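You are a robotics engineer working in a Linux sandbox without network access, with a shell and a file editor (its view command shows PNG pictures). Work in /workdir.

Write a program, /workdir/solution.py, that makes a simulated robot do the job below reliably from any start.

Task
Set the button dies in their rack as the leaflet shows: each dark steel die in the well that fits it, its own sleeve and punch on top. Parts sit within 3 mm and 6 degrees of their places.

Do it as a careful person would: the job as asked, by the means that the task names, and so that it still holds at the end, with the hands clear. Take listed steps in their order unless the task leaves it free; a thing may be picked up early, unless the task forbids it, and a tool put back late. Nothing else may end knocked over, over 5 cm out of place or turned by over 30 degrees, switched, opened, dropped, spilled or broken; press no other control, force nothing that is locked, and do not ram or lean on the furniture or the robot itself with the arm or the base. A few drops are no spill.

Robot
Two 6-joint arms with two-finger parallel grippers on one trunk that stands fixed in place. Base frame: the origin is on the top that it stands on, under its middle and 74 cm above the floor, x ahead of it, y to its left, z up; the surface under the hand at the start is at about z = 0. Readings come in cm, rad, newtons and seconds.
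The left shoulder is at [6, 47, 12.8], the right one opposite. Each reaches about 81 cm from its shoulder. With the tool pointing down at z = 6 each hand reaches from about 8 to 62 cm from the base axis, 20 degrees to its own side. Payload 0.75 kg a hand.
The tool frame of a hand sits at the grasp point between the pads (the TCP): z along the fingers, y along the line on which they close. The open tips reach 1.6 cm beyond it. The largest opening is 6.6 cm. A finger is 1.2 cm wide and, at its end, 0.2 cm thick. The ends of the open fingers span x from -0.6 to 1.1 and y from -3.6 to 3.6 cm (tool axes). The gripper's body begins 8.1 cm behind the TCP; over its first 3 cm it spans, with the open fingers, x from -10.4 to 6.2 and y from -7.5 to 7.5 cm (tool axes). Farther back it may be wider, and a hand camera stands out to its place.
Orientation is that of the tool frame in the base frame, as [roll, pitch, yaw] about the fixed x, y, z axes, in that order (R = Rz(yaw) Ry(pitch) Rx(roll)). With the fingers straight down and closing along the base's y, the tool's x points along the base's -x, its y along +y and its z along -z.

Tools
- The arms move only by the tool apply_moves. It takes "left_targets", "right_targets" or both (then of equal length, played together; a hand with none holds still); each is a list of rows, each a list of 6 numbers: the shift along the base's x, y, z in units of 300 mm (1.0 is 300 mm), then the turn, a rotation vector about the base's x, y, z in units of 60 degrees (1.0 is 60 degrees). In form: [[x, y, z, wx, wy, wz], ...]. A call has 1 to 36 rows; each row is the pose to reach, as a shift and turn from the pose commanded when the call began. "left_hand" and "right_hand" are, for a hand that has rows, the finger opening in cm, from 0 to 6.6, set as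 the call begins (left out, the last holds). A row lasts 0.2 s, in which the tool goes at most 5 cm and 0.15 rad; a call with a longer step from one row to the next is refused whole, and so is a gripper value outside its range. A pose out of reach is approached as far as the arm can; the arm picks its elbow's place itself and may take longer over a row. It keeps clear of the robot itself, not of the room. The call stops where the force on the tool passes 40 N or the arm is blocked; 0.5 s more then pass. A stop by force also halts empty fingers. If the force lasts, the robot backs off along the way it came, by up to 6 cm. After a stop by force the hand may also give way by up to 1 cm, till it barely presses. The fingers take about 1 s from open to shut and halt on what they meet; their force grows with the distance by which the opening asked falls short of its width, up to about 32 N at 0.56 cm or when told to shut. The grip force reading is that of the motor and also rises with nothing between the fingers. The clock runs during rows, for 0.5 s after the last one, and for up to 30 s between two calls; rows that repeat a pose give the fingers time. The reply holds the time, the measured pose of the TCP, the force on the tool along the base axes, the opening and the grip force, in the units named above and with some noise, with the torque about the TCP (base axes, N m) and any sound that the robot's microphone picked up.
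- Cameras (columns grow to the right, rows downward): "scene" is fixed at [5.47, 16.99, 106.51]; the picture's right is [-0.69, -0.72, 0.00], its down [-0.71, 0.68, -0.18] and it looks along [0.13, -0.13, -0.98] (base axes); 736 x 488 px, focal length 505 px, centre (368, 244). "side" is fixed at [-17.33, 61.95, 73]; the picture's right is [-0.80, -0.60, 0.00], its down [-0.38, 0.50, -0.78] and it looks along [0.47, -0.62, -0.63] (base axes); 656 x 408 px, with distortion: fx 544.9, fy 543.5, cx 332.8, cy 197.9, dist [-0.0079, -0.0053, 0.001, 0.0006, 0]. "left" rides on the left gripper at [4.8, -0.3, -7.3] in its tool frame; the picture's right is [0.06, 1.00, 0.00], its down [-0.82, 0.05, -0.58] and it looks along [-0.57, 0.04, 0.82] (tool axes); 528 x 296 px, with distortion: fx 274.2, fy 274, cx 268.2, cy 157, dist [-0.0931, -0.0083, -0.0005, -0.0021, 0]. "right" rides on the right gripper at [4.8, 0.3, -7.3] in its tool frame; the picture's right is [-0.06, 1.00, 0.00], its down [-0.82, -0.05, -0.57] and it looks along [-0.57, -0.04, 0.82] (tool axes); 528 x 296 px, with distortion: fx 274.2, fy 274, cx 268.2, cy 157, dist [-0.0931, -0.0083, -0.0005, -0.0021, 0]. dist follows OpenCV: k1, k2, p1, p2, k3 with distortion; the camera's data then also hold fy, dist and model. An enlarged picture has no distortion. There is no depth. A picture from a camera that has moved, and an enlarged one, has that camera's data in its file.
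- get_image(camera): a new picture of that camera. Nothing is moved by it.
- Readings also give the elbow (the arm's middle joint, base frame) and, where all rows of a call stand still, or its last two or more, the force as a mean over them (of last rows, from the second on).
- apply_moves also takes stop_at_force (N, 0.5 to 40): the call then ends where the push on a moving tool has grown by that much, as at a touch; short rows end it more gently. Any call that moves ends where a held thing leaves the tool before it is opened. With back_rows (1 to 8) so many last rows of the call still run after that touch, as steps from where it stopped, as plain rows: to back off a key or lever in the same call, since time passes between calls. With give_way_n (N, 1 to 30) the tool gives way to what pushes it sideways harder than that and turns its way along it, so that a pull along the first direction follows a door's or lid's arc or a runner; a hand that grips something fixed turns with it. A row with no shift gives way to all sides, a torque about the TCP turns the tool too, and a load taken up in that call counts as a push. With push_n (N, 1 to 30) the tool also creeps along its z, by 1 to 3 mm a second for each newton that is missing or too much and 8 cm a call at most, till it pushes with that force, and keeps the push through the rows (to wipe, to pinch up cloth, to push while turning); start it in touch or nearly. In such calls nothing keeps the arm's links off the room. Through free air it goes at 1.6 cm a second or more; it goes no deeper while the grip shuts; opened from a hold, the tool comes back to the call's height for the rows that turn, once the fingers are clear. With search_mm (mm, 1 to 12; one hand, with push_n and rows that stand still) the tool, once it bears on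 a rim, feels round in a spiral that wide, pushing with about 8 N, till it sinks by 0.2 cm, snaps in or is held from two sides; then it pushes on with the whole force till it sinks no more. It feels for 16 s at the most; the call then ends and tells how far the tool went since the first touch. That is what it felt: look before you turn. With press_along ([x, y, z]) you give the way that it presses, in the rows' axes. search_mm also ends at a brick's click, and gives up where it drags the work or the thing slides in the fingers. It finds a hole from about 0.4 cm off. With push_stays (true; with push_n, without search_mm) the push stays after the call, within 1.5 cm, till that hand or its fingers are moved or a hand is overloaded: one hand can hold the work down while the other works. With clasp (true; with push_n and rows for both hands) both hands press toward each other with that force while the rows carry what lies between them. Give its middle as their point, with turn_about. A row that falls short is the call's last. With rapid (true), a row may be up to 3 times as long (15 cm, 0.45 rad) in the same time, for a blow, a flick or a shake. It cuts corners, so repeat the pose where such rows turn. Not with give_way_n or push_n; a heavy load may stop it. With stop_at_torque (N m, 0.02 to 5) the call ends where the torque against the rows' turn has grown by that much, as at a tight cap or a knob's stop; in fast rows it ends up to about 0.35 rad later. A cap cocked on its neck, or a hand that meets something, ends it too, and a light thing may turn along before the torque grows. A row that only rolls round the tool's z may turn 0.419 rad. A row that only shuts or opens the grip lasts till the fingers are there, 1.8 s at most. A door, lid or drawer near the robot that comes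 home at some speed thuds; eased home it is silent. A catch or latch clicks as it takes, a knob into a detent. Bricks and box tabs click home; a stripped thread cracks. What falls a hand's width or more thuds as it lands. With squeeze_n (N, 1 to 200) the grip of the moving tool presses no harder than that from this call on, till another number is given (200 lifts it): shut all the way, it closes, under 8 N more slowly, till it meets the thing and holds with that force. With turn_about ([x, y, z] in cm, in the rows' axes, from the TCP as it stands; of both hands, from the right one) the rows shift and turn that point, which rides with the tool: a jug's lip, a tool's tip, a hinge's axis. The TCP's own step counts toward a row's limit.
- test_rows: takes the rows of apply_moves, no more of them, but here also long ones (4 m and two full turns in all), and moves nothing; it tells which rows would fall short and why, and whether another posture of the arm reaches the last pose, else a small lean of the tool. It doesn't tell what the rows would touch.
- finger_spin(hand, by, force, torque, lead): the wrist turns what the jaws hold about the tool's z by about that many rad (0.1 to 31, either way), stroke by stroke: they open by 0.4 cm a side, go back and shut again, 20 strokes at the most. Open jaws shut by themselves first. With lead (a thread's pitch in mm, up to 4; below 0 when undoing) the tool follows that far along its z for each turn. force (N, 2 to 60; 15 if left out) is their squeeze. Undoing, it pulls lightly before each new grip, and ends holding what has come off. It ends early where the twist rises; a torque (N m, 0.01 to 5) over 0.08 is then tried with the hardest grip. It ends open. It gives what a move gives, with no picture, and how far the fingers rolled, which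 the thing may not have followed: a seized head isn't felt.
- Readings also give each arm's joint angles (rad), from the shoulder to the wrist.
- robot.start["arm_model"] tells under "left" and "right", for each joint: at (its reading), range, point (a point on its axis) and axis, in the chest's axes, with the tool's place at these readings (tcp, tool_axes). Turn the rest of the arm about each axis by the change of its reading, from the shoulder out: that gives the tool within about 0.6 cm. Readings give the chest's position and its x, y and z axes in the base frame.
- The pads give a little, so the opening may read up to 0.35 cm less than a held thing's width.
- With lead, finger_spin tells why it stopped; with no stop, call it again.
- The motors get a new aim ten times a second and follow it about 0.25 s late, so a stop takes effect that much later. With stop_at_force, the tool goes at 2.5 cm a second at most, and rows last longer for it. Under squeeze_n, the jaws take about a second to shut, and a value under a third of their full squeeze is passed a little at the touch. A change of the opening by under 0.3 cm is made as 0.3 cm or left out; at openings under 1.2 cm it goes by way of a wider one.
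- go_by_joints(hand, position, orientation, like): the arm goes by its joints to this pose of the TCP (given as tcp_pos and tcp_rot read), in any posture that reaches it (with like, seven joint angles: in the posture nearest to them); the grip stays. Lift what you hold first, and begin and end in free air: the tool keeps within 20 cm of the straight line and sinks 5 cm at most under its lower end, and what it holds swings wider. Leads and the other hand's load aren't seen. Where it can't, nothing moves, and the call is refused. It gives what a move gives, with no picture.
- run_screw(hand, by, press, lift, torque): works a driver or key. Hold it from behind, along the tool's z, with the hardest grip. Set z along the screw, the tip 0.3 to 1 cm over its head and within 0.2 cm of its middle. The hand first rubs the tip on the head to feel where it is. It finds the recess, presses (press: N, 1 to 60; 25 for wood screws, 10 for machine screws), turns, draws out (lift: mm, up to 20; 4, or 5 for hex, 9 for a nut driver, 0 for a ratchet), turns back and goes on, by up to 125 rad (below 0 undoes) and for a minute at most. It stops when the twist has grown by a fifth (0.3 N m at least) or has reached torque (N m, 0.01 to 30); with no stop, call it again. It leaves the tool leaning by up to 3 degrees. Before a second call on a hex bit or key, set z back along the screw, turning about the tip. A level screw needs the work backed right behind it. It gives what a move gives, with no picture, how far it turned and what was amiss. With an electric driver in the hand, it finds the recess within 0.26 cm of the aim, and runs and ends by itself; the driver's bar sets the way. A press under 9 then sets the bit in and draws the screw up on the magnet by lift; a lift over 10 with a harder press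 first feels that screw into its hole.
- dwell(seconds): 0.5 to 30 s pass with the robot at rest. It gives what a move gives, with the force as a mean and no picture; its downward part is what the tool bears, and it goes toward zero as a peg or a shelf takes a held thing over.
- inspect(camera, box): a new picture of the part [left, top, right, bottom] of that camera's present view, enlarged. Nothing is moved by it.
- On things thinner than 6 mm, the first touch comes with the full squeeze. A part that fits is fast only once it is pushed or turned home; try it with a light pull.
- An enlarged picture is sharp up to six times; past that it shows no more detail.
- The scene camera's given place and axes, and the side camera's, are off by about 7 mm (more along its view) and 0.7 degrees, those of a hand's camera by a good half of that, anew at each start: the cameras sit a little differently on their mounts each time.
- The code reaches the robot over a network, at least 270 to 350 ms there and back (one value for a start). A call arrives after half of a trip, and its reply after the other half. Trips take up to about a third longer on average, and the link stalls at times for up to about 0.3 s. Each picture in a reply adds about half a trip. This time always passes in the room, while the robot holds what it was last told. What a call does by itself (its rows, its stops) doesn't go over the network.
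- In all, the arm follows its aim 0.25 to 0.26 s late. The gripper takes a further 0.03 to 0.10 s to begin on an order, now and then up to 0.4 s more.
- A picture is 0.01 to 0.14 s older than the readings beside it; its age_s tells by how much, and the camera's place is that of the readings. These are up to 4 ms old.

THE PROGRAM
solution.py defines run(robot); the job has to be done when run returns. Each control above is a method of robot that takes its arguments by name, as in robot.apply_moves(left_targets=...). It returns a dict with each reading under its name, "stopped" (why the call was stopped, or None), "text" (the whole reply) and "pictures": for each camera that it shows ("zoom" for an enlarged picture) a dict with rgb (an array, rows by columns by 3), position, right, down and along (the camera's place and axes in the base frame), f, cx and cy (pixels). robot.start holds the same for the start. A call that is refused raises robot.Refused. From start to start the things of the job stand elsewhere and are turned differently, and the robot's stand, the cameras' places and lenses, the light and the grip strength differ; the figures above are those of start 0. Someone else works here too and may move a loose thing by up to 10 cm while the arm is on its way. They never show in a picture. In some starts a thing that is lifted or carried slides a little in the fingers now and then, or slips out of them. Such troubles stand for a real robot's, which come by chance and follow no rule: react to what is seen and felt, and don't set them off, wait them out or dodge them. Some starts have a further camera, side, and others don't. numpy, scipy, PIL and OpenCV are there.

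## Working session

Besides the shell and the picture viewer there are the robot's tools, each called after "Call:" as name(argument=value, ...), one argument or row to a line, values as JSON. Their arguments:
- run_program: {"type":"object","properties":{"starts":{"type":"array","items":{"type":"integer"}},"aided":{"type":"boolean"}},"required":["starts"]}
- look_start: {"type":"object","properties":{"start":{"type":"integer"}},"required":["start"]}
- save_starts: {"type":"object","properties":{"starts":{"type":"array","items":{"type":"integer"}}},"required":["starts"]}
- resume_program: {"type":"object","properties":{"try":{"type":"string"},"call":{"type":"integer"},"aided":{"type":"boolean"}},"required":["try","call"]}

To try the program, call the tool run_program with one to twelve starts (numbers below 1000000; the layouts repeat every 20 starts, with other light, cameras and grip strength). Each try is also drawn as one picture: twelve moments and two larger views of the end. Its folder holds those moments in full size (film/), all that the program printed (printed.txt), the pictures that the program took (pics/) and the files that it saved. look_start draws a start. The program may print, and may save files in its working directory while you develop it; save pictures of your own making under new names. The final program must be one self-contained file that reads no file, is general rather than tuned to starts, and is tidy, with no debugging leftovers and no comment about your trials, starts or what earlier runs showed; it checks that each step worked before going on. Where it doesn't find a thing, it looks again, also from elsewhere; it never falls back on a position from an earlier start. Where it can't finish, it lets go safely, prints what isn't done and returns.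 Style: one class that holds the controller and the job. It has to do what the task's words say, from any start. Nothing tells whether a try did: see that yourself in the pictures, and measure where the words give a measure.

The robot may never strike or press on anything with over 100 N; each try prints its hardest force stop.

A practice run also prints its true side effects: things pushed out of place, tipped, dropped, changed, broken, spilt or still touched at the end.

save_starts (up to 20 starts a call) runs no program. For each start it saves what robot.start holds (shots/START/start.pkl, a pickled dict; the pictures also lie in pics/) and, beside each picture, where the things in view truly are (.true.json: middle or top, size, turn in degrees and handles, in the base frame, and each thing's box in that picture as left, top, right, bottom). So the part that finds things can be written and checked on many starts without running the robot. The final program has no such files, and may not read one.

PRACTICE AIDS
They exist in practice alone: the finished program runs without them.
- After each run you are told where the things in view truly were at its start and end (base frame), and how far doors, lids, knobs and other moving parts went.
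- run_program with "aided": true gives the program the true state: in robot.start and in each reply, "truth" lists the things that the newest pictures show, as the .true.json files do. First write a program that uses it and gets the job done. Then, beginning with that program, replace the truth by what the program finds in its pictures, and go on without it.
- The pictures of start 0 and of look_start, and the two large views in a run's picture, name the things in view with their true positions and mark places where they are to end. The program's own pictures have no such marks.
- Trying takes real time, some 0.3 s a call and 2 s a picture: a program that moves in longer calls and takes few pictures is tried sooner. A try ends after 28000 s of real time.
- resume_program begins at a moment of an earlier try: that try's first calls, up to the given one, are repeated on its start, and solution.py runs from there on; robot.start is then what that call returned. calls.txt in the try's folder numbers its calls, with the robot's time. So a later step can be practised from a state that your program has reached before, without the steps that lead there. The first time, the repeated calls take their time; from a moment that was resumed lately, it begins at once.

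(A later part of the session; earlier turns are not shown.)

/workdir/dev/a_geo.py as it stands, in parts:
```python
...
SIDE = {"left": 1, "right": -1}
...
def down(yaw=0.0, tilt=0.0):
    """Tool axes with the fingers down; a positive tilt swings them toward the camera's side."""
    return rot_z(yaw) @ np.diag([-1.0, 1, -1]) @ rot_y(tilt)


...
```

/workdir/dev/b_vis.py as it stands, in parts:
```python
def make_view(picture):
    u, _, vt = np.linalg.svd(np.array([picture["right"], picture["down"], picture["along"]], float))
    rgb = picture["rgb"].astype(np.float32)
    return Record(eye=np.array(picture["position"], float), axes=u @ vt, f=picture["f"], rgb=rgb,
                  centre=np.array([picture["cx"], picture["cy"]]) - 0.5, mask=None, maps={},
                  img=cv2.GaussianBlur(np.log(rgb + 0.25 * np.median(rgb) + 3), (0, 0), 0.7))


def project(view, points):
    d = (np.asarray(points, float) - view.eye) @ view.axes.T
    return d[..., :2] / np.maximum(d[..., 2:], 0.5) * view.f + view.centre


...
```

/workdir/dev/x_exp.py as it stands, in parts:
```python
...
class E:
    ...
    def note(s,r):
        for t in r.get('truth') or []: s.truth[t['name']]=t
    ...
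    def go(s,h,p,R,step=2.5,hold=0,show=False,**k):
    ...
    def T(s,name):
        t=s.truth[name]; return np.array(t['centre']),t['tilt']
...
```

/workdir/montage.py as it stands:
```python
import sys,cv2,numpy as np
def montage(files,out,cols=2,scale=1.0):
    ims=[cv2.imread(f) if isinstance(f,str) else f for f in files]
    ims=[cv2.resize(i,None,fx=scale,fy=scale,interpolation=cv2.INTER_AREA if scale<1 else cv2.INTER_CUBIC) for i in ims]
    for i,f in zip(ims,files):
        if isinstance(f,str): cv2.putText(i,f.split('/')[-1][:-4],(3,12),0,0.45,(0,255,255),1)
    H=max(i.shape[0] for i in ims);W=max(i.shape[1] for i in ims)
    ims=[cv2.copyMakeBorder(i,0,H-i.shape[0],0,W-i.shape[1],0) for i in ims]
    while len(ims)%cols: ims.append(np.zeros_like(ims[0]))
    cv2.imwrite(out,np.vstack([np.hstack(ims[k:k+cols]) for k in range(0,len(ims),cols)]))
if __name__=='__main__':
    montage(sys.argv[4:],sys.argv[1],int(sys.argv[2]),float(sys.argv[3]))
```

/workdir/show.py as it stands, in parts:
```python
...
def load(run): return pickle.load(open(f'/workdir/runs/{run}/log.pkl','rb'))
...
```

View /workdir/view/a.png

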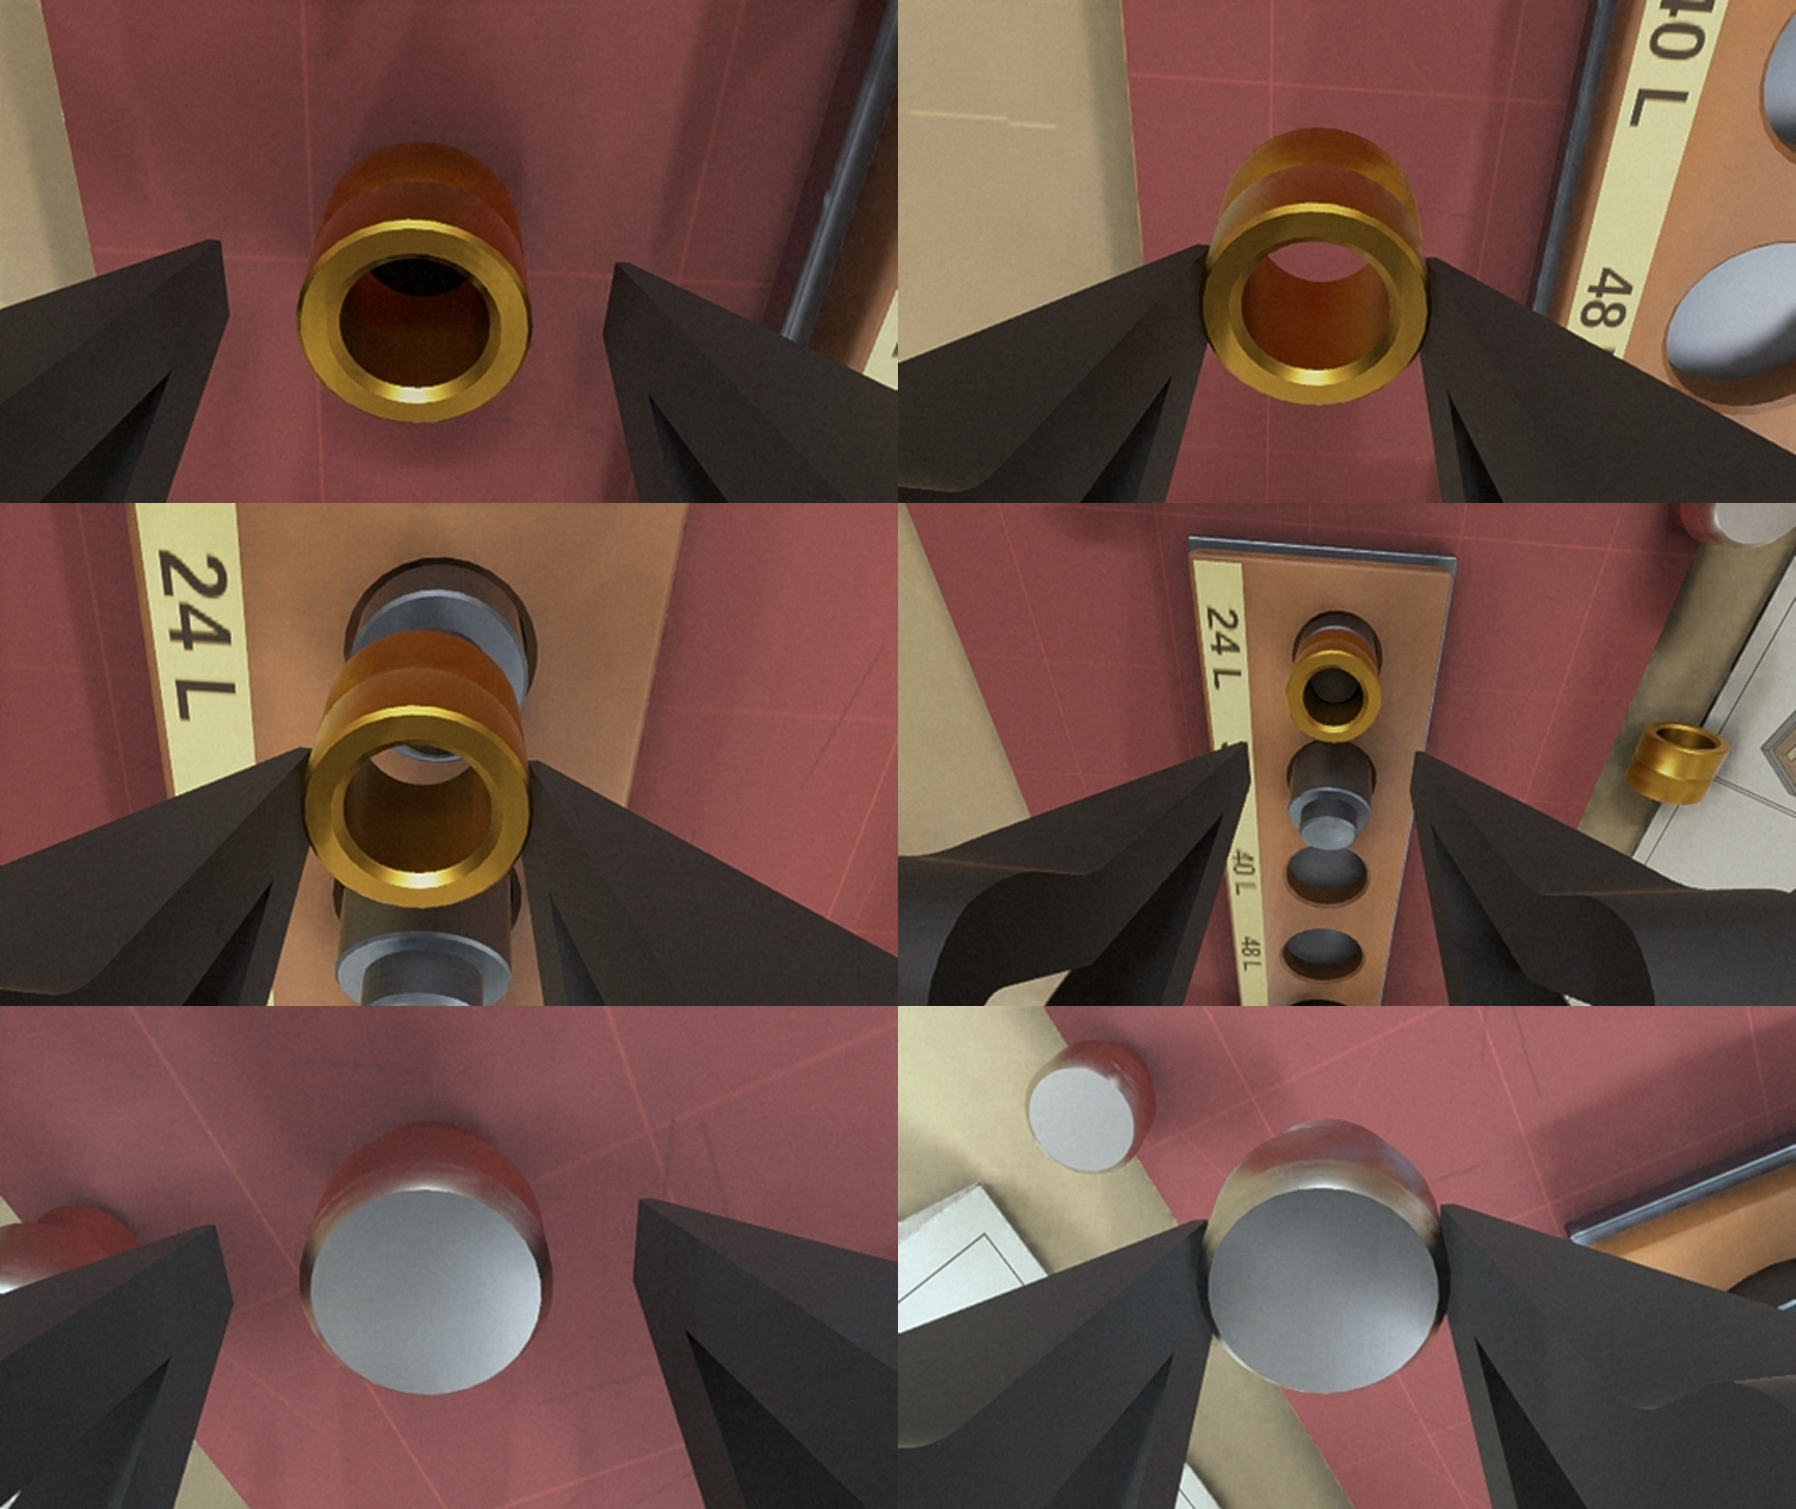

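```bash
cd /workdir; python3 - <<'E'
import pickle,json,glob,numpy as np
for st in range(20):
    r=pickle.load(open(f'shots/{st}/start.pkl','rb')); T={}
    for f in glob.glob(f'shots/{st}/pics/*.true.json'):
        for t in json.load(open(f))['things']: T[t['name']]=t
    p=r['pictures']['scene']; c=T['die rack']['centre']
    odd=[(n.replace(' die ',' ').replace('button ',''),t['centre'],t['tilt']) for n,t in T.items() if 'shirt' not in n and (t.get('tilt',0)>3 or t['foot_top_z'][0]<1)]
    print(st,np.round(p['position']).astype(int),int(p['f']),'side' in r['pictures'],'rack',c[:2],len(T),odd)
E
python3 montage.py view/a.png 3 0.9 $(ls shots/*/pics/000_side.png | head -6)
```

```text
0 [  5  17 107] 504 True rack [30.0, -2.0] 16 [('large punch', [37.1, 38.0, 1.8], 90)]
1 [-11 -25 136] 670 True rack [30.0, -2.0] 16 [('small die', [45.0, -29.8, 1.6], 90)]
2 [ 20  35 139] 621 True rack [30.0, 3.0] 16 [('small die', [45.9, -29.5, 1.5], 90), ('small sleeve', [21.0, 41.6, 1.6], 90)]
3 [ -3  -6 101] 670 True rack [25.0, -2.0] 16 [('small die', [40.6, -15.9, 1.9], 75)]
4 [ -8 -17 102] 670 True rack [25.0, -2.0] 16 [('tiny punch', [39.0, -6.6, 1.1], 92), ('large punch', [34.7, 37.4, 1.8], 77)]
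5 [ 53  14 141] 670 True rack [35.0, -7.0] 16 [('large punch', [47.5, 32.2, 1.8], 90)]
6 [ 3 12 98] 564 True rack [30.0, 3.0] 16 [('tiny die', [44.7, -2.8, 1.3], 90), ('small die', [45.3, -9.1, 1.9], 72), ('small sleeve', [43.8, 14.3, 1.8], 33)]
7 [ -1  -8 103] 650 True rack [25.0, -2.0] 16 [('small sleeve', [13.7, 36.3, 1.6], 90), ('medium die', [23.8, 36.8, 1.8], 90)]
8 [ -1   3 102] 582 True rack [30.0, 8.0] 16 [('small sleeve', [23.1, 46.8, 1.5], 90), ('small punch', [44.2, 9.1, 1.3], 90)]
9 [-12   9  99] 496 True rack [30.0, -2.0] 16 [('tiny punch', [44.1, 4.9, 1.1], 77)]
10 [ -6 -10 101] 670 True rack [30.0, -2.0] 16 []
11 [ 71  23 133] 670 True rack [35.0, 8.0] 16 [('medium punch', [49.1, 16.6, 1.6], 77)]
12 [ -2  13 105] 488 True rack [25.0, -2.0] 16 [('tiny sleeve', [40.0, -16.9, 1.3], 90), ('large punch', [30.6, 36.4, 1.8], 90)]
13 [ -1  -3 104] 670 True rack [35.0, -7.0] 16 [('small punch', [48.9, -12.7, 1.3], 77), ('medium die', [27.5, 32.4, 1.8], 90)]
14 [ 49 -21 103] 528 True rack [35.0, 3.0] 16 [('large punch', [31.9, 40.6, 1.8], 77), ('giant sleeve', [42.0, 40.1, 2.0], 25)]
15 [ -3 -15 137] 670 True rack [35.0, 8.0] 16 [('giant punch', [50.1, -25.2, 2.0], 79)]
16 [ -7  13 104] 628 True rack [35.0, -2.0] 16 [('large punch', [50.5, 34.1, 1.8], 77)]
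17 [ -3  -4 105] 630 True rack [30.0, -2.0] 16 []
18 [-14   4 135] 670 True rack [30.0, -2.0] 16 []
19 [ 34 -14 104] 544 True rack [35.0, 3.0] 16 [('small sleeve', [41.3, 42.2, 1.5], 90)]
```

View /workdir/view/a.png

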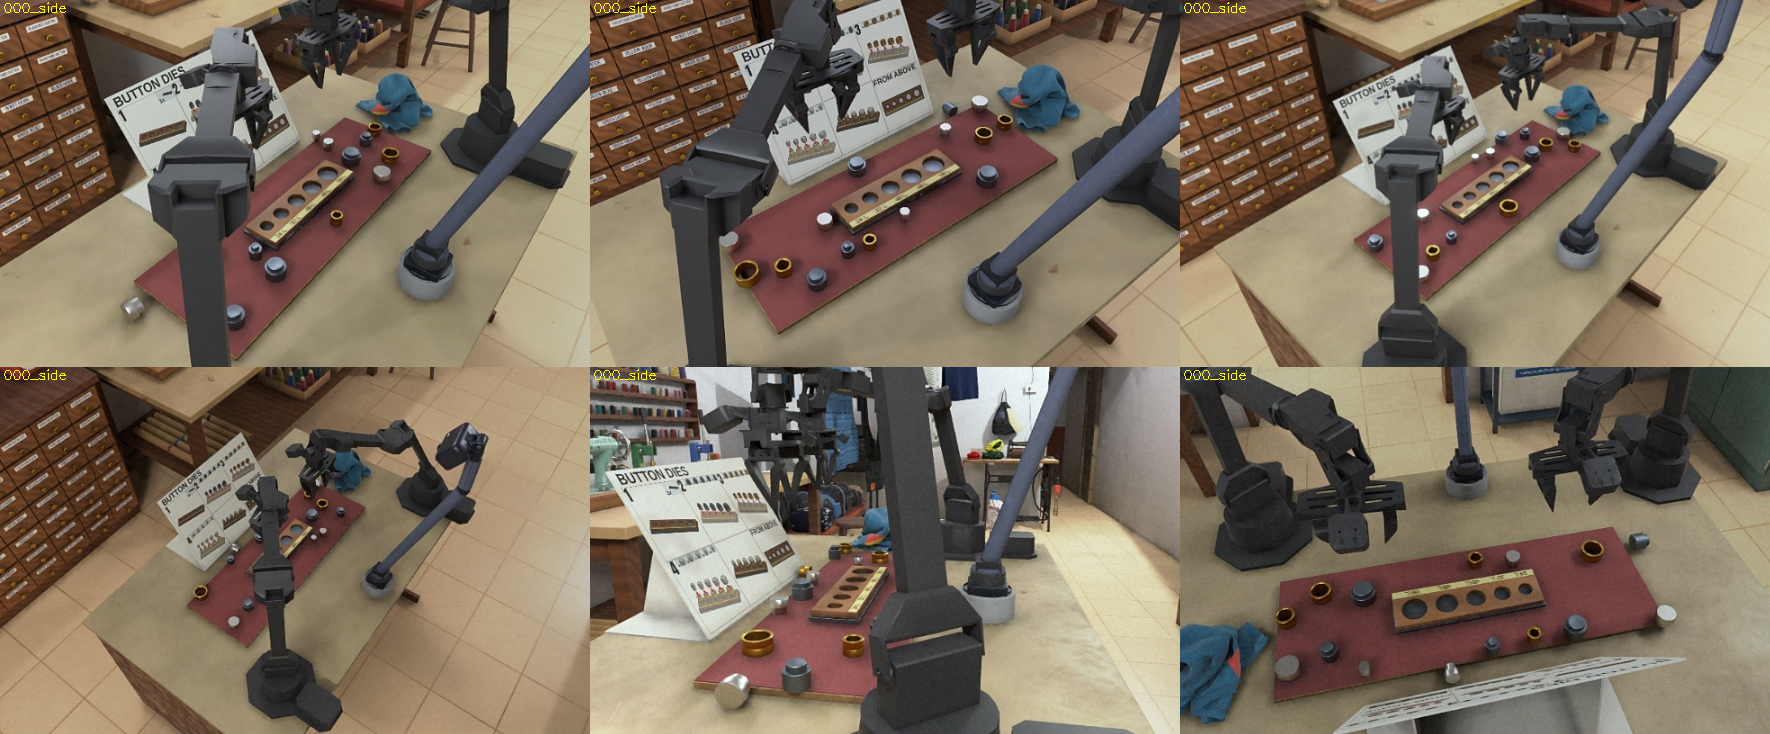

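```bash
cd /workdir/dev; cat > r4.py <<'E'
def run(robot):
    s=E(robot); out=dict(tiles=[],zooms={})
    for h,g in SIDE.items(): s.go(h,[22,61*g,27],down(g*0.7))
    p=robot.start['pictures']['scene']; H,W=p['rgb'].shape[:2]; v=make_view(p); out['plain']=p
    for a in(0,W//2):
        for b in(0,H//2):
            r=robot.inspect(camera='scene',box=[a,b,a+W//2,b+H//2]); s.note(r); out['tiles'].append(r['pictures']['zoom'])
    for n,t in list(s.truth.items()):
        if 'shirt' in n: continue
        k=3 if 'rack' in n else 6; w,h=W/k/2,H/k/2; u,vv=np.clip(project(v,t['centre']),[w,h],[W-w,H-h])
        out['zooms'][n]=robot.inspect(camera='scene',box=[int(u-w),int(vv-h),int(u+w),int(vv+h)])['pictures']['zoom']
    out['truth']=s.truth; pickle.dump(out,open('survey.pkl','wb'))
E
cat a_geo.py b_vis.py x_exp.py r4.py > ../solution.py; df -h /workdir | tail -1
```

```text
/dev/vda        252G  1.8G   80G   3% /
```

Call:
run_program(
  starts=[20,21,22,23,24,25,26,27,28,29],
  aided=true,
)

```text
start 20: the program ran to its end; ended at 19 s after 22 calls; force stops 0; side effects: none; picture: runs/012_start20/film.png
truly, at the start (base frame, cm): tiny button die middle [28.2, 15.7, 2.9], turned 60.0 degrees; tiny die sleeve middle [21.0, -1.6, 2.4], turned -63.0 degrees; tiny die punch middle [41.9, -23.5, 2.6], turned 84.0 degrees; small button die middle [31.0, -29.9, 2.9], turned -74.0 degrees; small die sleeve middle [27.7, 28.6, 2.4], turned 61.0 degrees; small die punch middle [37.3, -22.3, 2.6], turned -116.0 degrees; medium button die middle [21.2, 29.1, 2.9], turned -15.0 degrees; medium die sleeve middle [31.8, -35.5, 2.4], turned -69.0 degrees; medium die punch middle [41.9, 15.0, 2.6], turned -105.0 degrees; large button die middle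 [22.3, 16.8, 2.9], turned -168.0 degrees; large die sleeve middle [22.9, -27.8, 2.4], turned 113.0 degrees; large die punch middle [37.1, 38.0, 1.8], turned 176.0 degrees; giant button die middle [30.0, -21.4, 2.9], turned -90.0 degrees; giant die sleeve middle [34.2, 22.2, 2.4], turned -15.0 degrees; giant die punch middle [20.7, -19.7, 2.6], turned 87.0 degrees; die rack middle [30.0, -2.0, 2.3], turned -90.0 degrees
truly, at the end (base frame, cm): tiny button die middle [28.2, 15.7, 2.9], turned 60.0 degrees; tiny die sleeve middle [21.0, -1.6, 2.4], turned -63.0 degrees; tiny die punch middle [41.9, -23.5, 2.6], turned 84.0 degrees; small button die middle [31.0, -29.9, 2.9], turned -74.0 degrees; small die sleeve middle [27.7, 28.6, 2.4], turned 61.0 degrees; small die punch middle [37.3, -22.3, 2.6], turned -116.0 degrees; medium button die middle [21.2, 29.1, 2.9], turned -15.0 degrees; medium die sleeve middle [31.8, -35.5, 2.4], turned -69.0 degrees; medium die punch middle [41.9, 15.0, 2.6], turned -105.0 degrees; large button die middle [22.3, 16.8, 2.9], turned -168.0 degrees; large die sleeve middle [22.9, -27.8, 2.4], turned 113.0 degrees; large die punch middle [37.1, 38.0, 1.8], turned 176.0 degrees; giant button die middle [30.0, -21.4, 2.9], turned -90.0 degrees; giant die sleeve middle [34.2, 22.2, 2.4], turned -15.0 degrees; giant die punch middle [20.7, -19.7, 2.6], turned 87.0 degrees; small t-shirt middle [33.8, -50.0, 3.2], its own corners (two of the hem, then the upper outer ends) [[24.0, -52.9, 0.6], [32.9, -54.2, 0.2], [40.9, -57.2, 0.3], [30.3, -40.6, 0.1]], the middle of its top edge [43.7, -46.5, 1.0], 23% lying open

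start 21: the program ran to its end; ended at 20 s after 22 calls; force stops 0; side effects: none; picture: runs/012_start21/film.png
truly, at the start (base frame, cm): tiny button die middle [22.8, 15.5, 2.9], turned 86.0 degrees; tiny die sleeve middle [21.8, 11.1, 2.4], turned -168.0 degrees; tiny die punch middle [23.1, 1.6, 2.6], turned 106.0 degrees; small button die middle [45.0, -29.8, 1.6], turned 92.0 degrees; small die sleeve middle [26.5, 27.2, 2.4], turned -178.0 degrees; small die punch middle [38.1, -22.3, 2.6], turned 159.0 degrees; medium button die middle [20.6, 23.6, 2.9], turned 5.0 degrees; medium die sleeve middle [32.0, -36.1, 2.4], turned -176.0 degrees; medium die punch middle [31.0, 15.5, 2.6], turned 97.0 degrees; large button die middle [40.4, 1.5, 2.9], turned 178.0 degrees; large die sleeve middle [31.5, -28.5, 2.4], turned -107.0 degrees; large die punch middle [37.6, 32.7, 2.6], turned -164.0 degrees; giant button die middle [21.0, -19.4, 2.9], turned -152.0 degrees; giant die sleeve middle [29.4, 33.2, 2.4], turned 107.0 degrees; giant die punch middle [40.7, -36.0, 2.6], turned 88.0 degrees; die rack middle [30.0, -2.0, 2.3], turned -90.0 degrees
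truly, at the end (base frame, cm): tiny button die middle [22.8, 15.5, 2.9], turned 86.0 degrees; tiny die sleeve middle [21.8, 11.1, 2.4], turned -168.0 degrees; tiny die punch middle [23.1, 1.6, 2.6], turned 106.0 degrees; small button die middle [45.0, -29.8, 1.6], turned 92.0 degrees; small die sleeve middle [26.5, 27.2, 2.4], turned -178.0 degrees; small die punch middle [38.1, -22.3, 2.6], turned 159.0 degrees; medium button die middle [20.6, 23.6, 2.9], turned 5.0 degrees; medium die sleeve middle [32.0, -36.1, 2.4], turned -176.0 degrees; medium die punch middle [31.0, 15.5, 2.6], turned 97.0 degrees; large button die middle [40.4, 1.5, 2.9], turned 178.0 degrees; large die sleeve middle [31.5, -28.5, 2.4], turned -107.0 degrees; large die punch middle [37.6, 32.7, 2.6], turned -164.0 degrees; giant button die middle [21.0, -19.4, 2.9], turned -152.0 degrees; giant die sleeve middle [29.4, 33.2, 2.4], turned 107.0 degrees; giant die punch middle [40.7, -36.0, 2.6], turned 88.0 degrees; small t-shirt middle [33.8, -50.0, 3.2], its own corners (two of the hem, then the upper outer ends) [[24.0, -52.9, 0.6], [32.9, -54.2, 0.2], [40.9, -57.2, 0.3], [30.3, -40.6, 0.1]], the middle of its top edge [43.7, -46.5, 1.0], 23% lying open

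start 22: the program ran to its end; ended at 22 s after 22 calls; force stops 0; side effects: none; picture: runs/012_start22/film.png
truly, at the start (base frame, cm): tiny button die middle [42.0, 17.3, 2.9], turned -116.0 degrees; tiny die sleeve middle [22.1, 11.6, 2.4], turned 27.0 degrees; tiny die punch middle [25.1, -18.5, 2.6], turned 110.0 degrees; small button die middle [45.9, -29.5, 1.5], turned 93.0 degrees; small die sleeve middle [21.0, 41.6, 1.6], turned -5.0 degrees; small die punch middle [21.1, 16.9, 2.6], turned 45.0 degrees; medium button die middle [27.8, 34.7, 2.9], turned -52.0 degrees; medium die sleeve middle [33.4, -29.6, 2.4], turned 136.0 degrees; medium die punch middle [39.4, -6.4, 2.6], turned 69.0 degrees; large button die middle [41.9, 5.3, 2.9], turned 96.0 degrees; large die sleeve middle [20.2, -5.1, 2.4], turned -98.0 degrees; large die punch middle [33.9, 36.0, 2.6], turned -74.0 degrees; giant button die middle [31.4, -16.0, 2.9], turned 81.0 degrees; giant die sleeve middle [22.4, 25.8, 2.4], turned -35.0 degrees; giant die punch middle [20.1, -27.5, 2.6], turned 84.0 degrees; die rack middle [30.0, 3.0, 2.3], turned -90.0 degrees
truly, at the end (base frame, cm): tiny button die middle [42.0, 17.3, 2.9], turned -116.0 degrees; tiny die sleeve middle [22.1, 11.6, 2.4], turned 27.0 degrees; tiny die punch middle [25.1, -18.5, 2.6], turned 110.0 degrees; small button die middle [45.9, -29.5, 1.5], turned 93.0 degrees; small die sleeve middle [21.0, 41.6, 1.6], turned -5.0 degrees; small die punch middle [21.1, 16.9, 2.6], turned 45.0 degrees; medium button die middle [27.8, 34.7, 2.9], turned -52.0 degrees; medium die sleeve middle [33.4, -29.6, 2.4], turned 136.0 degrees; medium die punch middle [39.4, -6.4, 2.6], turned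 69.0 degrees; large button die middle [41.9, 5.3, 2.9], turned 96.0 degrees; large die sleeve middle [20.2, -5.1, 2.4], turned -98.0 degrees; large die punch middle [33.9, 36.0, 2.6], turned -74.0 degrees; giant button die middle [31.4, -16.0, 2.9], turned 81.0 degrees; giant die sleeve middle [22.4, 25.8, 2.4], turned -35.0 degrees; giant die punch middle [20.1, -27.5, 2.6], turned 84.0 degrees; small t-shirt middle [33.8, -45.0, 3.2], its own corners (two of the hem, then the upper outer ends) [[24.0, -47.9, 0.6], [32.9, -49.2, 0.2], [40.9, -52.2, 0.3], [30.3, -35.6, 0.1]], the middle of its top edge [43.7, -41.5, 1.0], 23% lying open

start 23: the program ran to its end; ended at 19 s after 22 calls; force stops 0; side effects: none; picture: runs/012_start23/film.png
truly, at the start (base frame, cm): tiny button die middle [24.2, 18.3, 2.9], turned 73.0 degrees; tiny die sleeve middle [36.0, 9.4, 2.4], turned -139.0 degrees; tiny die punch middle [33.8, -15.1, 2.6], turned 77.0 degrees; small button die middle [40.6, -15.9, 1.9], turned -28.0 degrees; small die sleeve middle [15.1, 16.6, 2.4], turned 4.0 degrees; small die punch middle [34.3, -10.0, 2.6], turned -90.0 degrees; medium button die middle [21.9, 30.9, 2.9], turned -9.0 degrees; medium die sleeve middle [22.3, -34.6, 2.4], turned 84.0 degrees; medium die punch middle [30.8, 16.2, 2.6], turned -166.0 degrees; large button die middle [37.1, 0.6, 2.9], turned -16.0 degrees; large die sleeve middle [22.8, -28.7, 2.4], turned 14.0 degrees; large die punch middle [15.9, 26.4, 2.6], turned 88.0 degrees; giant button die middle [19.8, -20.7, 2.9], turned -96.0 degrees; giant die sleeve middle [32.3, 28.1, 2.4], turned -18.0 degrees; giant die punch middle [15.7, -31.5, 2.6], turned 77.0 degrees; die rack middle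 [25.0, -2.0, 2.3], turned -90.0 degrees
truly, at the end (base frame, cm): tiny button die middle [24.2, 18.3, 2.9], turned 73.0 degrees; tiny die sleeve middle [36.0, 9.4, 2.4], turned -139.0 degrees; tiny die punch middle [33.8, -15.1, 2.6], turned 77.0 degrees; small button die middle [40.6, -15.9, 1.9], turned -28.0 degrees; small die sleeve middle [15.1, 16.6, 2.4], turned 4.0 degrees; small die punch middle [34.3, -10.0, 2.6], turned -90.0 degrees; medium button die middle [21.9, 30.9, 2.9], turned -9.0 degrees; medium die sleeve middle [22.3, -34.6, 2.4], turned 84.0 degrees; medium die punch middle [30.8, 16.2, 2.6], turned -166.0 degrees; large button die middle [37.1, 0.6, 2.9], turned -16.0 degrees; large die sleeve middle [22.8, -28.7, 2.4], turned 14.0 degrees; large die punch middle [15.9, 26.4, 2.6], turned 88.0 degrees; giant button die middle [19.8, -20.7, 2.9], turned -96.0 degrees; giant die sleeve middle [32.3, 28.1, 2.4], turned -18.0 degrees; giant die punch middle [15.7, -31.5, 2.6], turned 77.0 degrees; small t-shirt middle [28.8, -50.0, 3.2], its own corners (two of the hem, then the upper outer ends) [[19.0, -52.9, 0.6], [27.9, -54.2, 0.2], [35.9, -57.2, 0.3], [25.3, -40.6, 0.1]], the middle of its top edge [38.7, -46.5, 1.0], 23% lying open

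start 24: the program ran to its end; ended at 20 s after 22 calls; force stops 0; side effects: none; picture: runs/012_start24/film.png
truly, at the start (base frame, cm): tiny button die middle [35.3, 6.9, 2.9], turned -32.0 degrees; tiny die sleeve middle [36.7, -14.0, 2.4], turned -95.0 degrees; tiny die punch middle [39.0, -6.6, 1.1], turned 100.0 degrees; small button die middle [33.4, -32.0, 2.9], turned -113.0 degrees; small die sleeve middle [22.0, 31.8, 2.4], turned -112.0 degrees; small die punch middle [28.1, 16.6, 2.6], turned 32.0 degrees; medium button die middle [16.5, 25.5, 2.9], turned 1.0 degrees; medium die sleeve middle [34.6, -25.1, 2.4], turned 6.0 degrees; medium die punch middle [35.1, 14.1, 2.6], turned -88.0 degrees; large button die middle [36.8, 0.9, 2.9], turned -172.0 degrees; large die sleeve middle [16.0, -10.4, 2.4], turned -35.0 degrees; large die punch middle [34.7, 37.4, 1.8], turned -160.0 degrees; giant button die middle [20.8, -21.5, 2.9], turned -173.0 degrees; giant die sleeve middle [27.6, 23.4, 2.4], turned -25.0 degrees; giant die punch middle [19.0, -30.2, 2.6], turned -37.0 degrees; die rack middle [25.0, -2.0, 2.3], turned -90.0 degrees
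truly, at the end (base frame, cm): tiny button die middle [35.3, 6.9, 2.9], turned -32.0 degrees; tiny die sleeve middle [36.7, -14.0, 2.4], turned -95.0 degrees; tiny die punch middle [39.0, -6.6, 1.1], turned 100.0 degrees; small button die middle [33.4, -32.0, 2.9], turned -113.0 degrees; small die sleeve middle [22.0, 31.8, 2.4], turned -112.0 degrees; small die punch middle [28.1, 16.6, 2.6], turned 32.0 degrees; medium button die middle [16.5, 25.5, 2.9], turned 1.0 degrees; medium die sleeve middle [34.6, -25.1, 2.4], turned 6.0 degrees; medium die punch middle [35.1, 14.1, 2.6], turned -88.0 degrees; large button die middle [36.8, 0.9, 2.9], turned -172.0 degrees; large die sleeve middle [16.0, -10.4, 2.4], turned -35.0 degrees; large die punch middle [34.7, 37.4, 1.8], turned -160.0 degrees; giant button die middle [20.8, -21.5, 2.9], turned -173.0 degrees; giant die sleeve middle [27.6, 23.4, 2.4], turned -25.0 degrees; giant die punch middle [19.0, -30.2, 2.6], turned -37.0 degrees; small t-shirt middle [28.8, -50.0, 3.2], its own corners (two of the hem, then the upper outer ends) [[19.0, -52.9, 0.6], [27.9, -54.2, 0.2], [35.9, -57.2, 0.3], [25.3, -40.6, 0.1]], the middle of its top edge [38.7, -46.5, 1.0], 23% lying open

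start 25: the program ran to its end; ended at 19 s after 22 calls; force stops 0; side effects: none; picture: runs/012_start25/film.png
truly, at the start (base frame, cm): tiny button die middle [44.4, 10.2, 2.9], turned -167.0 degrees; tiny die sleeve middle [26.0, 2.2, 2.4], turned 71.0 degrees; tiny die punch middle [46.9, -9.2, 2.6], turned 31.0 degrees; small button die middle [44.7, -32.8, 2.9], turned 101.0 degrees; small die sleeve middle [44.7, 17.9, 2.4], turned 28.0 degrees; small die punch middle [37.8, -27.2, 2.6], turned 112.0 degrees; medium button die middle [38.3, 19.8, 2.9], turned 164.0 degrees; medium die sleeve middle [25.6, -31.2, 2.4], turned -91.0 degrees; medium die punch middle [26.8, -7.6, 2.6], turned -40.0 degrees; large button die middle [44.7, 2.9, 2.9], turned -174.0 degrees; large die sleeve middle [29.0, -40.1, 2.4], turned -26.0 degrees; large die punch middle [47.5, 32.2, 1.8], turned 178.0 degrees; giant button die middle [32.0, -27.7, 2.9], turned -100.0 degrees; giant die sleeve middle [27.7, 15.7, 2.4], turned -97.0 degrees; giant die punch middle [47.2, -39.6, 2.6], turned -149.0 degrees; die rack middle [35.0, -7.0, 2.3], turned -90.0 degrees
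truly, at the end (base frame, cm): tiny button die middle [44.4, 10.2, 2.9], turned -167.0 degrees; tiny die sleeve middle [26.0, 2.2, 2.4], turned 71.0 degrees; tiny die punch middle [46.9, -9.2, 2.6], turned 31.0 degrees; small button die middle [44.7, -32.8, 2.9], turned 101.0 degrees; small die sleeve middle [44.7, 17.9, 2.4], turned 28.0 degrees; small die punch middle [37.8, -27.2, 2.6], turned 112.0 degrees; medium button die middle [38.3, 19.8, 2.9], turned 164.0 degrees; medium die sleeve middle [25.6, -31.2, 2.4], turned -91.0 degrees; medium die punch middle [26.8, -7.6, 2.6], turned -40.0 degrees; large button die middle [44.7, 2.9, 2.9], turned -174.0 degrees; large die sleeve middle [29.0, -40.1, 2.4], turned -26.0 degrees; large die punch middle [47.5, 32.2, 1.8], turned 178.0 degrees; giant button die middle [32.0, -27.7, 2.9], turned -100.0 degrees; giant die sleeve middle [27.7, 15.7, 2.4], turned -97.0 degrees; giant die punch middle [47.2, -39.6, 2.6], turned -149.0 degrees; small t-shirt middle [38.8, -55.0, 3.2], its own corners (two of the hem, then the upper outer ends) [[29.0, -57.9, 0.6], [37.9, -59.2, 0.2], [45.9, -62.3, 0.3], [35.3, -45.6, 0.1]], the middle of its top edge [48.7, -51.5, 1.0], 23% lying open

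start 26: the program ran to its end; ended at 19 s after 22 calls; force stops 0; side effects: none; picture: runs/012_start26/film.png
truly, at the start (base frame, cm): tiny button die middle [44.7, -2.8, 1.3], turned -90.0 degrees; tiny die sleeve middle [22.4, -13.0, 2.4], turned 120.0 degrees; tiny die punch middle [37.9, 16.1, 2.6], turned -137.0 degrees; small button die middle [45.3, -9.1, 1.9], turned 86.0 degrees; small die sleeve middle [43.8, 14.3, 1.8], turned 102.0 degrees; small die punch middle [37.4, -7.0, 2.6], turned 6.0 degrees; medium button die middle [29.5, 33.6, 2.9], turned -176.0 degrees; medium die sleeve middle [26.9, -30.0, 2.4], turned -172.0 degrees; medium die punch middle [22.3, 11.0, 2.6], turned -112.0 degrees; large button die middle [35.2, 24.9, 2.9], turned 109.0 degrees; large die sleeve middle [30.2, -20.7, 2.4], turned 127.0 degrees; large die punch middle [27.1, 26.1, 2.6], turned 23.0 degrees; giant button die middle [41.3, -16.0, 2.9], turned -140.0 degrees; giant die sleeve middle [20.7, 19.9, 2.4], turned -97.0 degrees; giant die punch middle [39.0, -27.1, 2.6], turned -88.0 degrees; die rack middle [30.0, 3.0, 2.3], turned -90.0 degrees
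truly, at the end (base frame, cm): tiny button die middle [44.7, -2.8, 1.3], turned -90.0 degrees; tiny die sleeve middle [22.4, -13.0, 2.4], turned 120.0 degrees; tiny die punch middle [37.9, 16.1, 2.6], turned -137.0 degrees; small button die middle [45.3, -9.1, 1.9], turned 86.0 degrees; small die sleeve middle [43.8, 14.3, 1.8], turned 102.0 degrees; small die punch middle [37.4, -7.0, 2.6], turned 6.0 degrees; medium button die middle [29.5, 33.6, 2.9], turned -176.0 degrees; medium die sleeve middle [26.9, -30.0, 2.4], turned -172.0 degrees; medium die punch middle [22.3, 11.0, 2.6], turned -112.0 degrees; large button die middle [35.2, 24.9, 2.9], turned 109.0 degrees; large die sleeve middle [30.2, -20.7, 2.4], turned 127.0 degrees; large die punch middle [27.1, 26.1, 2.6], turned 23.0 degrees; giant button die middle [41.3, -16.0, 2.9], turned -140.0 degrees; giant die sleeve middle [20.7, 19.9, 2.4], turned -97.0 degrees; giant die punch middle [39.0, -27.1, 2.6], turned -88.0 degrees; small t-shirt middle [33.8, -45.0, 3.2], its own corners (two of the hem, then the upper outer ends) [[24.0, -47.9, 0.6], [32.9, -49.2, 0.2], [40.9, -52.2, 0.3], [30.3, -35.6, 0.1]], the middle of its top edge [43.7, -41.5, 1.0], 23% lying open

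start 27: the program crashed; ended at 0 s after 0 calls; force stops 0; side effects: none; picture: runs/012_start27/film.png
truly, at the start (base frame, cm): tiny button die middle [25.7, 18.5, 2.9], turned 148.0 degrees; tiny die sleeve middle [32.6, 8.8, 2.4], turned 34.0 degrees; tiny die punch middle [17.8, -19.7, 2.6], turned -160.0 degrees; small button die middle [34.5, -27.0, 2.9], turned 178.0 degrees; small die sleeve middle [13.7, 36.3, 1.6], turned 2.0 degrees; small die punch middle [35.4, -12.4, 2.6], turned -173.0 degrees; medium button die middle [23.8, 36.8, 1.8], turned 176.0 degrees; medium die sleeve middle [17.5, -29.2, 2.4], turned 45.0 degrees; medium die punch middle [17.1, 8.6, 2.6], turned 2.0 degrees; large button die middle [34.3, -2.0, 2.9], turned -90.0 degrees; large die sleeve middle [23.5, -36.2, 2.4], turned 90.0 degrees; large die punch middle [16.3, 23.0, 2.6], turned -132.0 degrees; giant button die middle [25.0, -21.4, 2.9], turned -90.0 degrees; giant die sleeve middle [35.6, 21.7, 2.4], turned -123.0 degrees; giant die punch middle [33.0, -35.0, 2.6], turned -90.0 degrees; button die leaflet middle [50.3, -2.5, 13.3], turned -90.0 degrees
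truly, at the end (base frame, cm): tiny button die middle [25.7, 18.5, 2.9], turned 148.0 degrees; tiny die sleeve middle [32.6, 8.8, 2.4], turned 34.0 degrees; tiny die punch middle [17.8, -19.7, 2.6], turned -160.0 degrees; small button die middle [34.5, -27.0, 2.9], turned 178.0 degrees; small die sleeve middle [13.7, 36.3, 1.6], turned 2.0 degrees; small die punch middle [35.4, -12.4, 2.6], turned -173.0 degrees; medium button die middle [23.8, 36.8, 1.8], turned 176.0 degrees; medium die sleeve middle [17.5, -29.2, 2.4], turned 45.0 degrees; medium die punch middle [17.1, 8.6, 2.6], turned 2.0 degrees; large button die middle [34.3, -2.0, 2.9], turned -90.0 degrees; large die sleeve middle [23.5, -36.2, 2.4], turned 90.0 degrees; large die punch middle [16.3, 23.0, 2.6], turned -132.0 degrees; giant button die middle [25.0, -21.4, 2.9], turned -90.0 degrees; giant die sleeve middle [35.6, 21.7, 2.4], turned -123.0 degrees; giant die punch middle [33.0, -35.0, 2.6], turned -90.0 degrees; button die leaflet middle [50.3, -2.5, 13.3], turned -90.0 degrees
Traceback (most recent call last):
  File "solution.py", line 329, in run
    s=E(robot); out=dict(tiles=[],zooms={})
  File "solution.py", line 272, in __init__
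    s.rack=np.array(s.truth['die rack']['centre'][:2]+[3.4])
                    ~~~~~~~^^^^^^^^^^^^
KeyError: 'die rack'

start 28: the program ran to its end; ended at 20 s after 22 calls; force stops 0; side effects: none; picture: runs/012_start28/film.png
truly, at the start (base frame, cm): tiny button die middle [21.5, 12.1, 2.9], turned -52.0 degrees; tiny die sleeve middle [41.6, 18.6, 2.4], turned 65.0 degrees; tiny die punch middle [41.1, -7.1, 2.6], turned 29.0 degrees; small button die middle [20.8, -15.2, 2.9], turned 17.0 degrees; small die sleeve middle [23.1, 46.8, 1.5], turned -5.0 degrees; small die punch middle [44.2, 9.1, 1.3], turned -93.0 degrees; medium button die middle [20.8, 18.6, 2.9], turned -139.0 degrees; medium die sleeve middle [32.7, -24.8, 2.4], turned -90.0 degrees; medium die punch middle [41.0, 28.7, 2.6], turned 75.0 degrees; large button die middle [38.9, 5.7, 2.9], turned 180.0 degrees; large die sleeve middle [28.2, -18.2, 2.4], turned 170.0 degrees; large die punch middle [30.7, 35.9, 2.6], turned 160.0 degrees; giant button die middle [30.0, -11.4, 2.9], turned -90.0 degrees; giant die sleeve middle [20.3, 28.3, 2.4], turned -169.0 degrees; giant die punch middle [41.3, -17.3, 2.6], turned 137.0 degrees; die rack middle [30.0, 8.0, 2.3], turned -90.0 degrees
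truly, at the end (base frame, cm): tiny button die middle [21.5, 12.1, 2.9], turned -52.0 degrees; tiny die sleeve middle [41.6, 18.6, 2.4], turned 65.0 degrees; tiny die punch middle [41.1, -7.1, 2.6], turned 29.0 degrees; small button die middle [20.8, -15.2, 2.9], turned 17.0 degrees; small die sleeve middle [23.1, 46.8, 1.5], turned -5.0 degrees; small die punch middle [44.2, 9.1, 1.3], turned -93.0 degrees; medium button die middle [20.8, 18.6, 2.9], turned -139.0 degrees; medium die sleeve middle [32.7, -24.8, 2.4], turned -90.0 degrees; medium die punch middle [41.0, 28.7, 2.6], turned 75.0 degrees; large button die middle [38.9, 5.7, 2.9], turned 180.0 degrees; large die sleeve middle [28.2, -18.2, 2.4], turned 170.0 degrees; large die punch middle [30.7, 35.9, 2.6], turned 160.0 degrees; giant button die middle [30.0, -11.4, 2.9], turned -90.0 degrees; giant die sleeve middle [20.3, 28.3, 2.4], turned -169.0 degrees; giant die punch middle [41.3, -17.3, 2.6], turned 137.0 degrees; small t-shirt middle [33.8, -40.0, 3.2], its own corners (two of the hem, then the upper outer ends) [[24.0, -42.9, 0.6], [32.9, -44.2, 0.2], [40.9, -47.2, 0.3], [30.3, -30.6, 0.1]], the middle of its top edge [43.7, -36.5, 1.0], 23% lying open

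start 29: the program ran to its end; ended at 19 s after 22 calls; force stops 0; side effects: none; picture: runs/012_start29/film.png
truly, at the start (base frame, cm): tiny button die middle [22.8, 13.4, 2.9], turned -174.0 degrees; tiny die sleeve middle [38.7, 1.4, 2.4], turned -102.0 degrees; tiny die punch middle [44.1, 5.0, 1.1], turned -35.0 degrees; small button die middle [29.3, -36.5, 2.9], turned -17.0 degrees; small die sleeve middle [27.9, 33.6, 2.4], turned 125.0 degrees; small die punch middle [22.9, -17.0, 2.6], turned -8.0 degrees; medium button die middle [21.2, 32.9, 2.9], turned -148.0 degrees; medium die sleeve middle [24.4, -27.6, 2.4], turned 168.0 degrees; medium die punch middle [31.7, 18.3, 2.6], turned 146.0 degrees; large button die middle [40.3, -10.1, 2.9], turned -21.0 degrees; large die sleeve middle [30.0, -28.2, 2.4], turned -90.0 degrees; large die punch middle [29.4, 24.7, 2.6], turned -38.0 degrees; giant button die middle [30.0, -21.4, 2.9], turned -90.0 degrees; giant die sleeve middle [41.1, 27.8, 2.4], turned 86.0 degrees; giant die punch middle [38.1, -29.4, 2.6], turned -126.0 degrees; die rack middle [30.0, -2.0, 2.3], turned -90.0 degrees
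truly, at the end (base frame, cm): tiny button die middle [22.8, 13.4, 2.9], turned -174.0 degrees; tiny die sleeve middle [38.7, 1.4, 2.4], turned -102.0 degrees; tiny die punch middle [44.1, 5.0, 1.1], turned -35.0 degrees; small button die middle [29.3, -36.5, 2.9], turned -17.0 degrees; small die sleeve middle [27.9, 33.6, 2.4], turned 125.0 degrees; small die punch middle [22.9, -17.0, 2.6], turned -8.0 degrees; medium button die middle [21.2, 32.9, 2.9], turned -148.0 degrees; medium die sleeve middle [24.4, -27.6, 2.4], turned 168.0 degrees; medium die punch middle [31.7, 18.3, 2.6], turned 146.0 degrees; large button die middle [40.3, -10.1, 2.9], turned -21.0 degrees; large die sleeve middle [30.0, -28.2, 2.4], turned -90.0 degrees; large die punch middle [29.4, 24.7, 2.6], turned -38.0 degrees; giant button die middle [30.0, -21.4, 2.9], turned -90.0 degrees; giant die sleeve middle [41.1, 27.8, 2.4], turned 86.0 degrees; giant die punch middle [38.1, -29.4, 2.6], turned -126.0 degrees; small t-shirt middle [33.8, -50.0, 3.2], its own corners (two of the hem, then the upper outer ends) [[24.1, -52.9, 0.6], [32.9, -54.2, 0.2], [40.9, -57.2, 0.3], [30.3, -40.6, 0.1]], the middle of its top edge [43.8, -46.5, 1.0], 23% lying open
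```

```bash
cd /workdir/dev; sed -i "s/s.rack=np.array(s.truth\['die rack'\]\['centre'\]\[:2\]+\[3.4\])/s.rack=np.array(s.truth.get('die rack',{'centre':[25,-2]})['centre'][:2]+[3.4])/" x_exp.py; cat a_geo.py b_vis.py x_exp.py r4.py > ../solution.py
```

```text
(no output)
```

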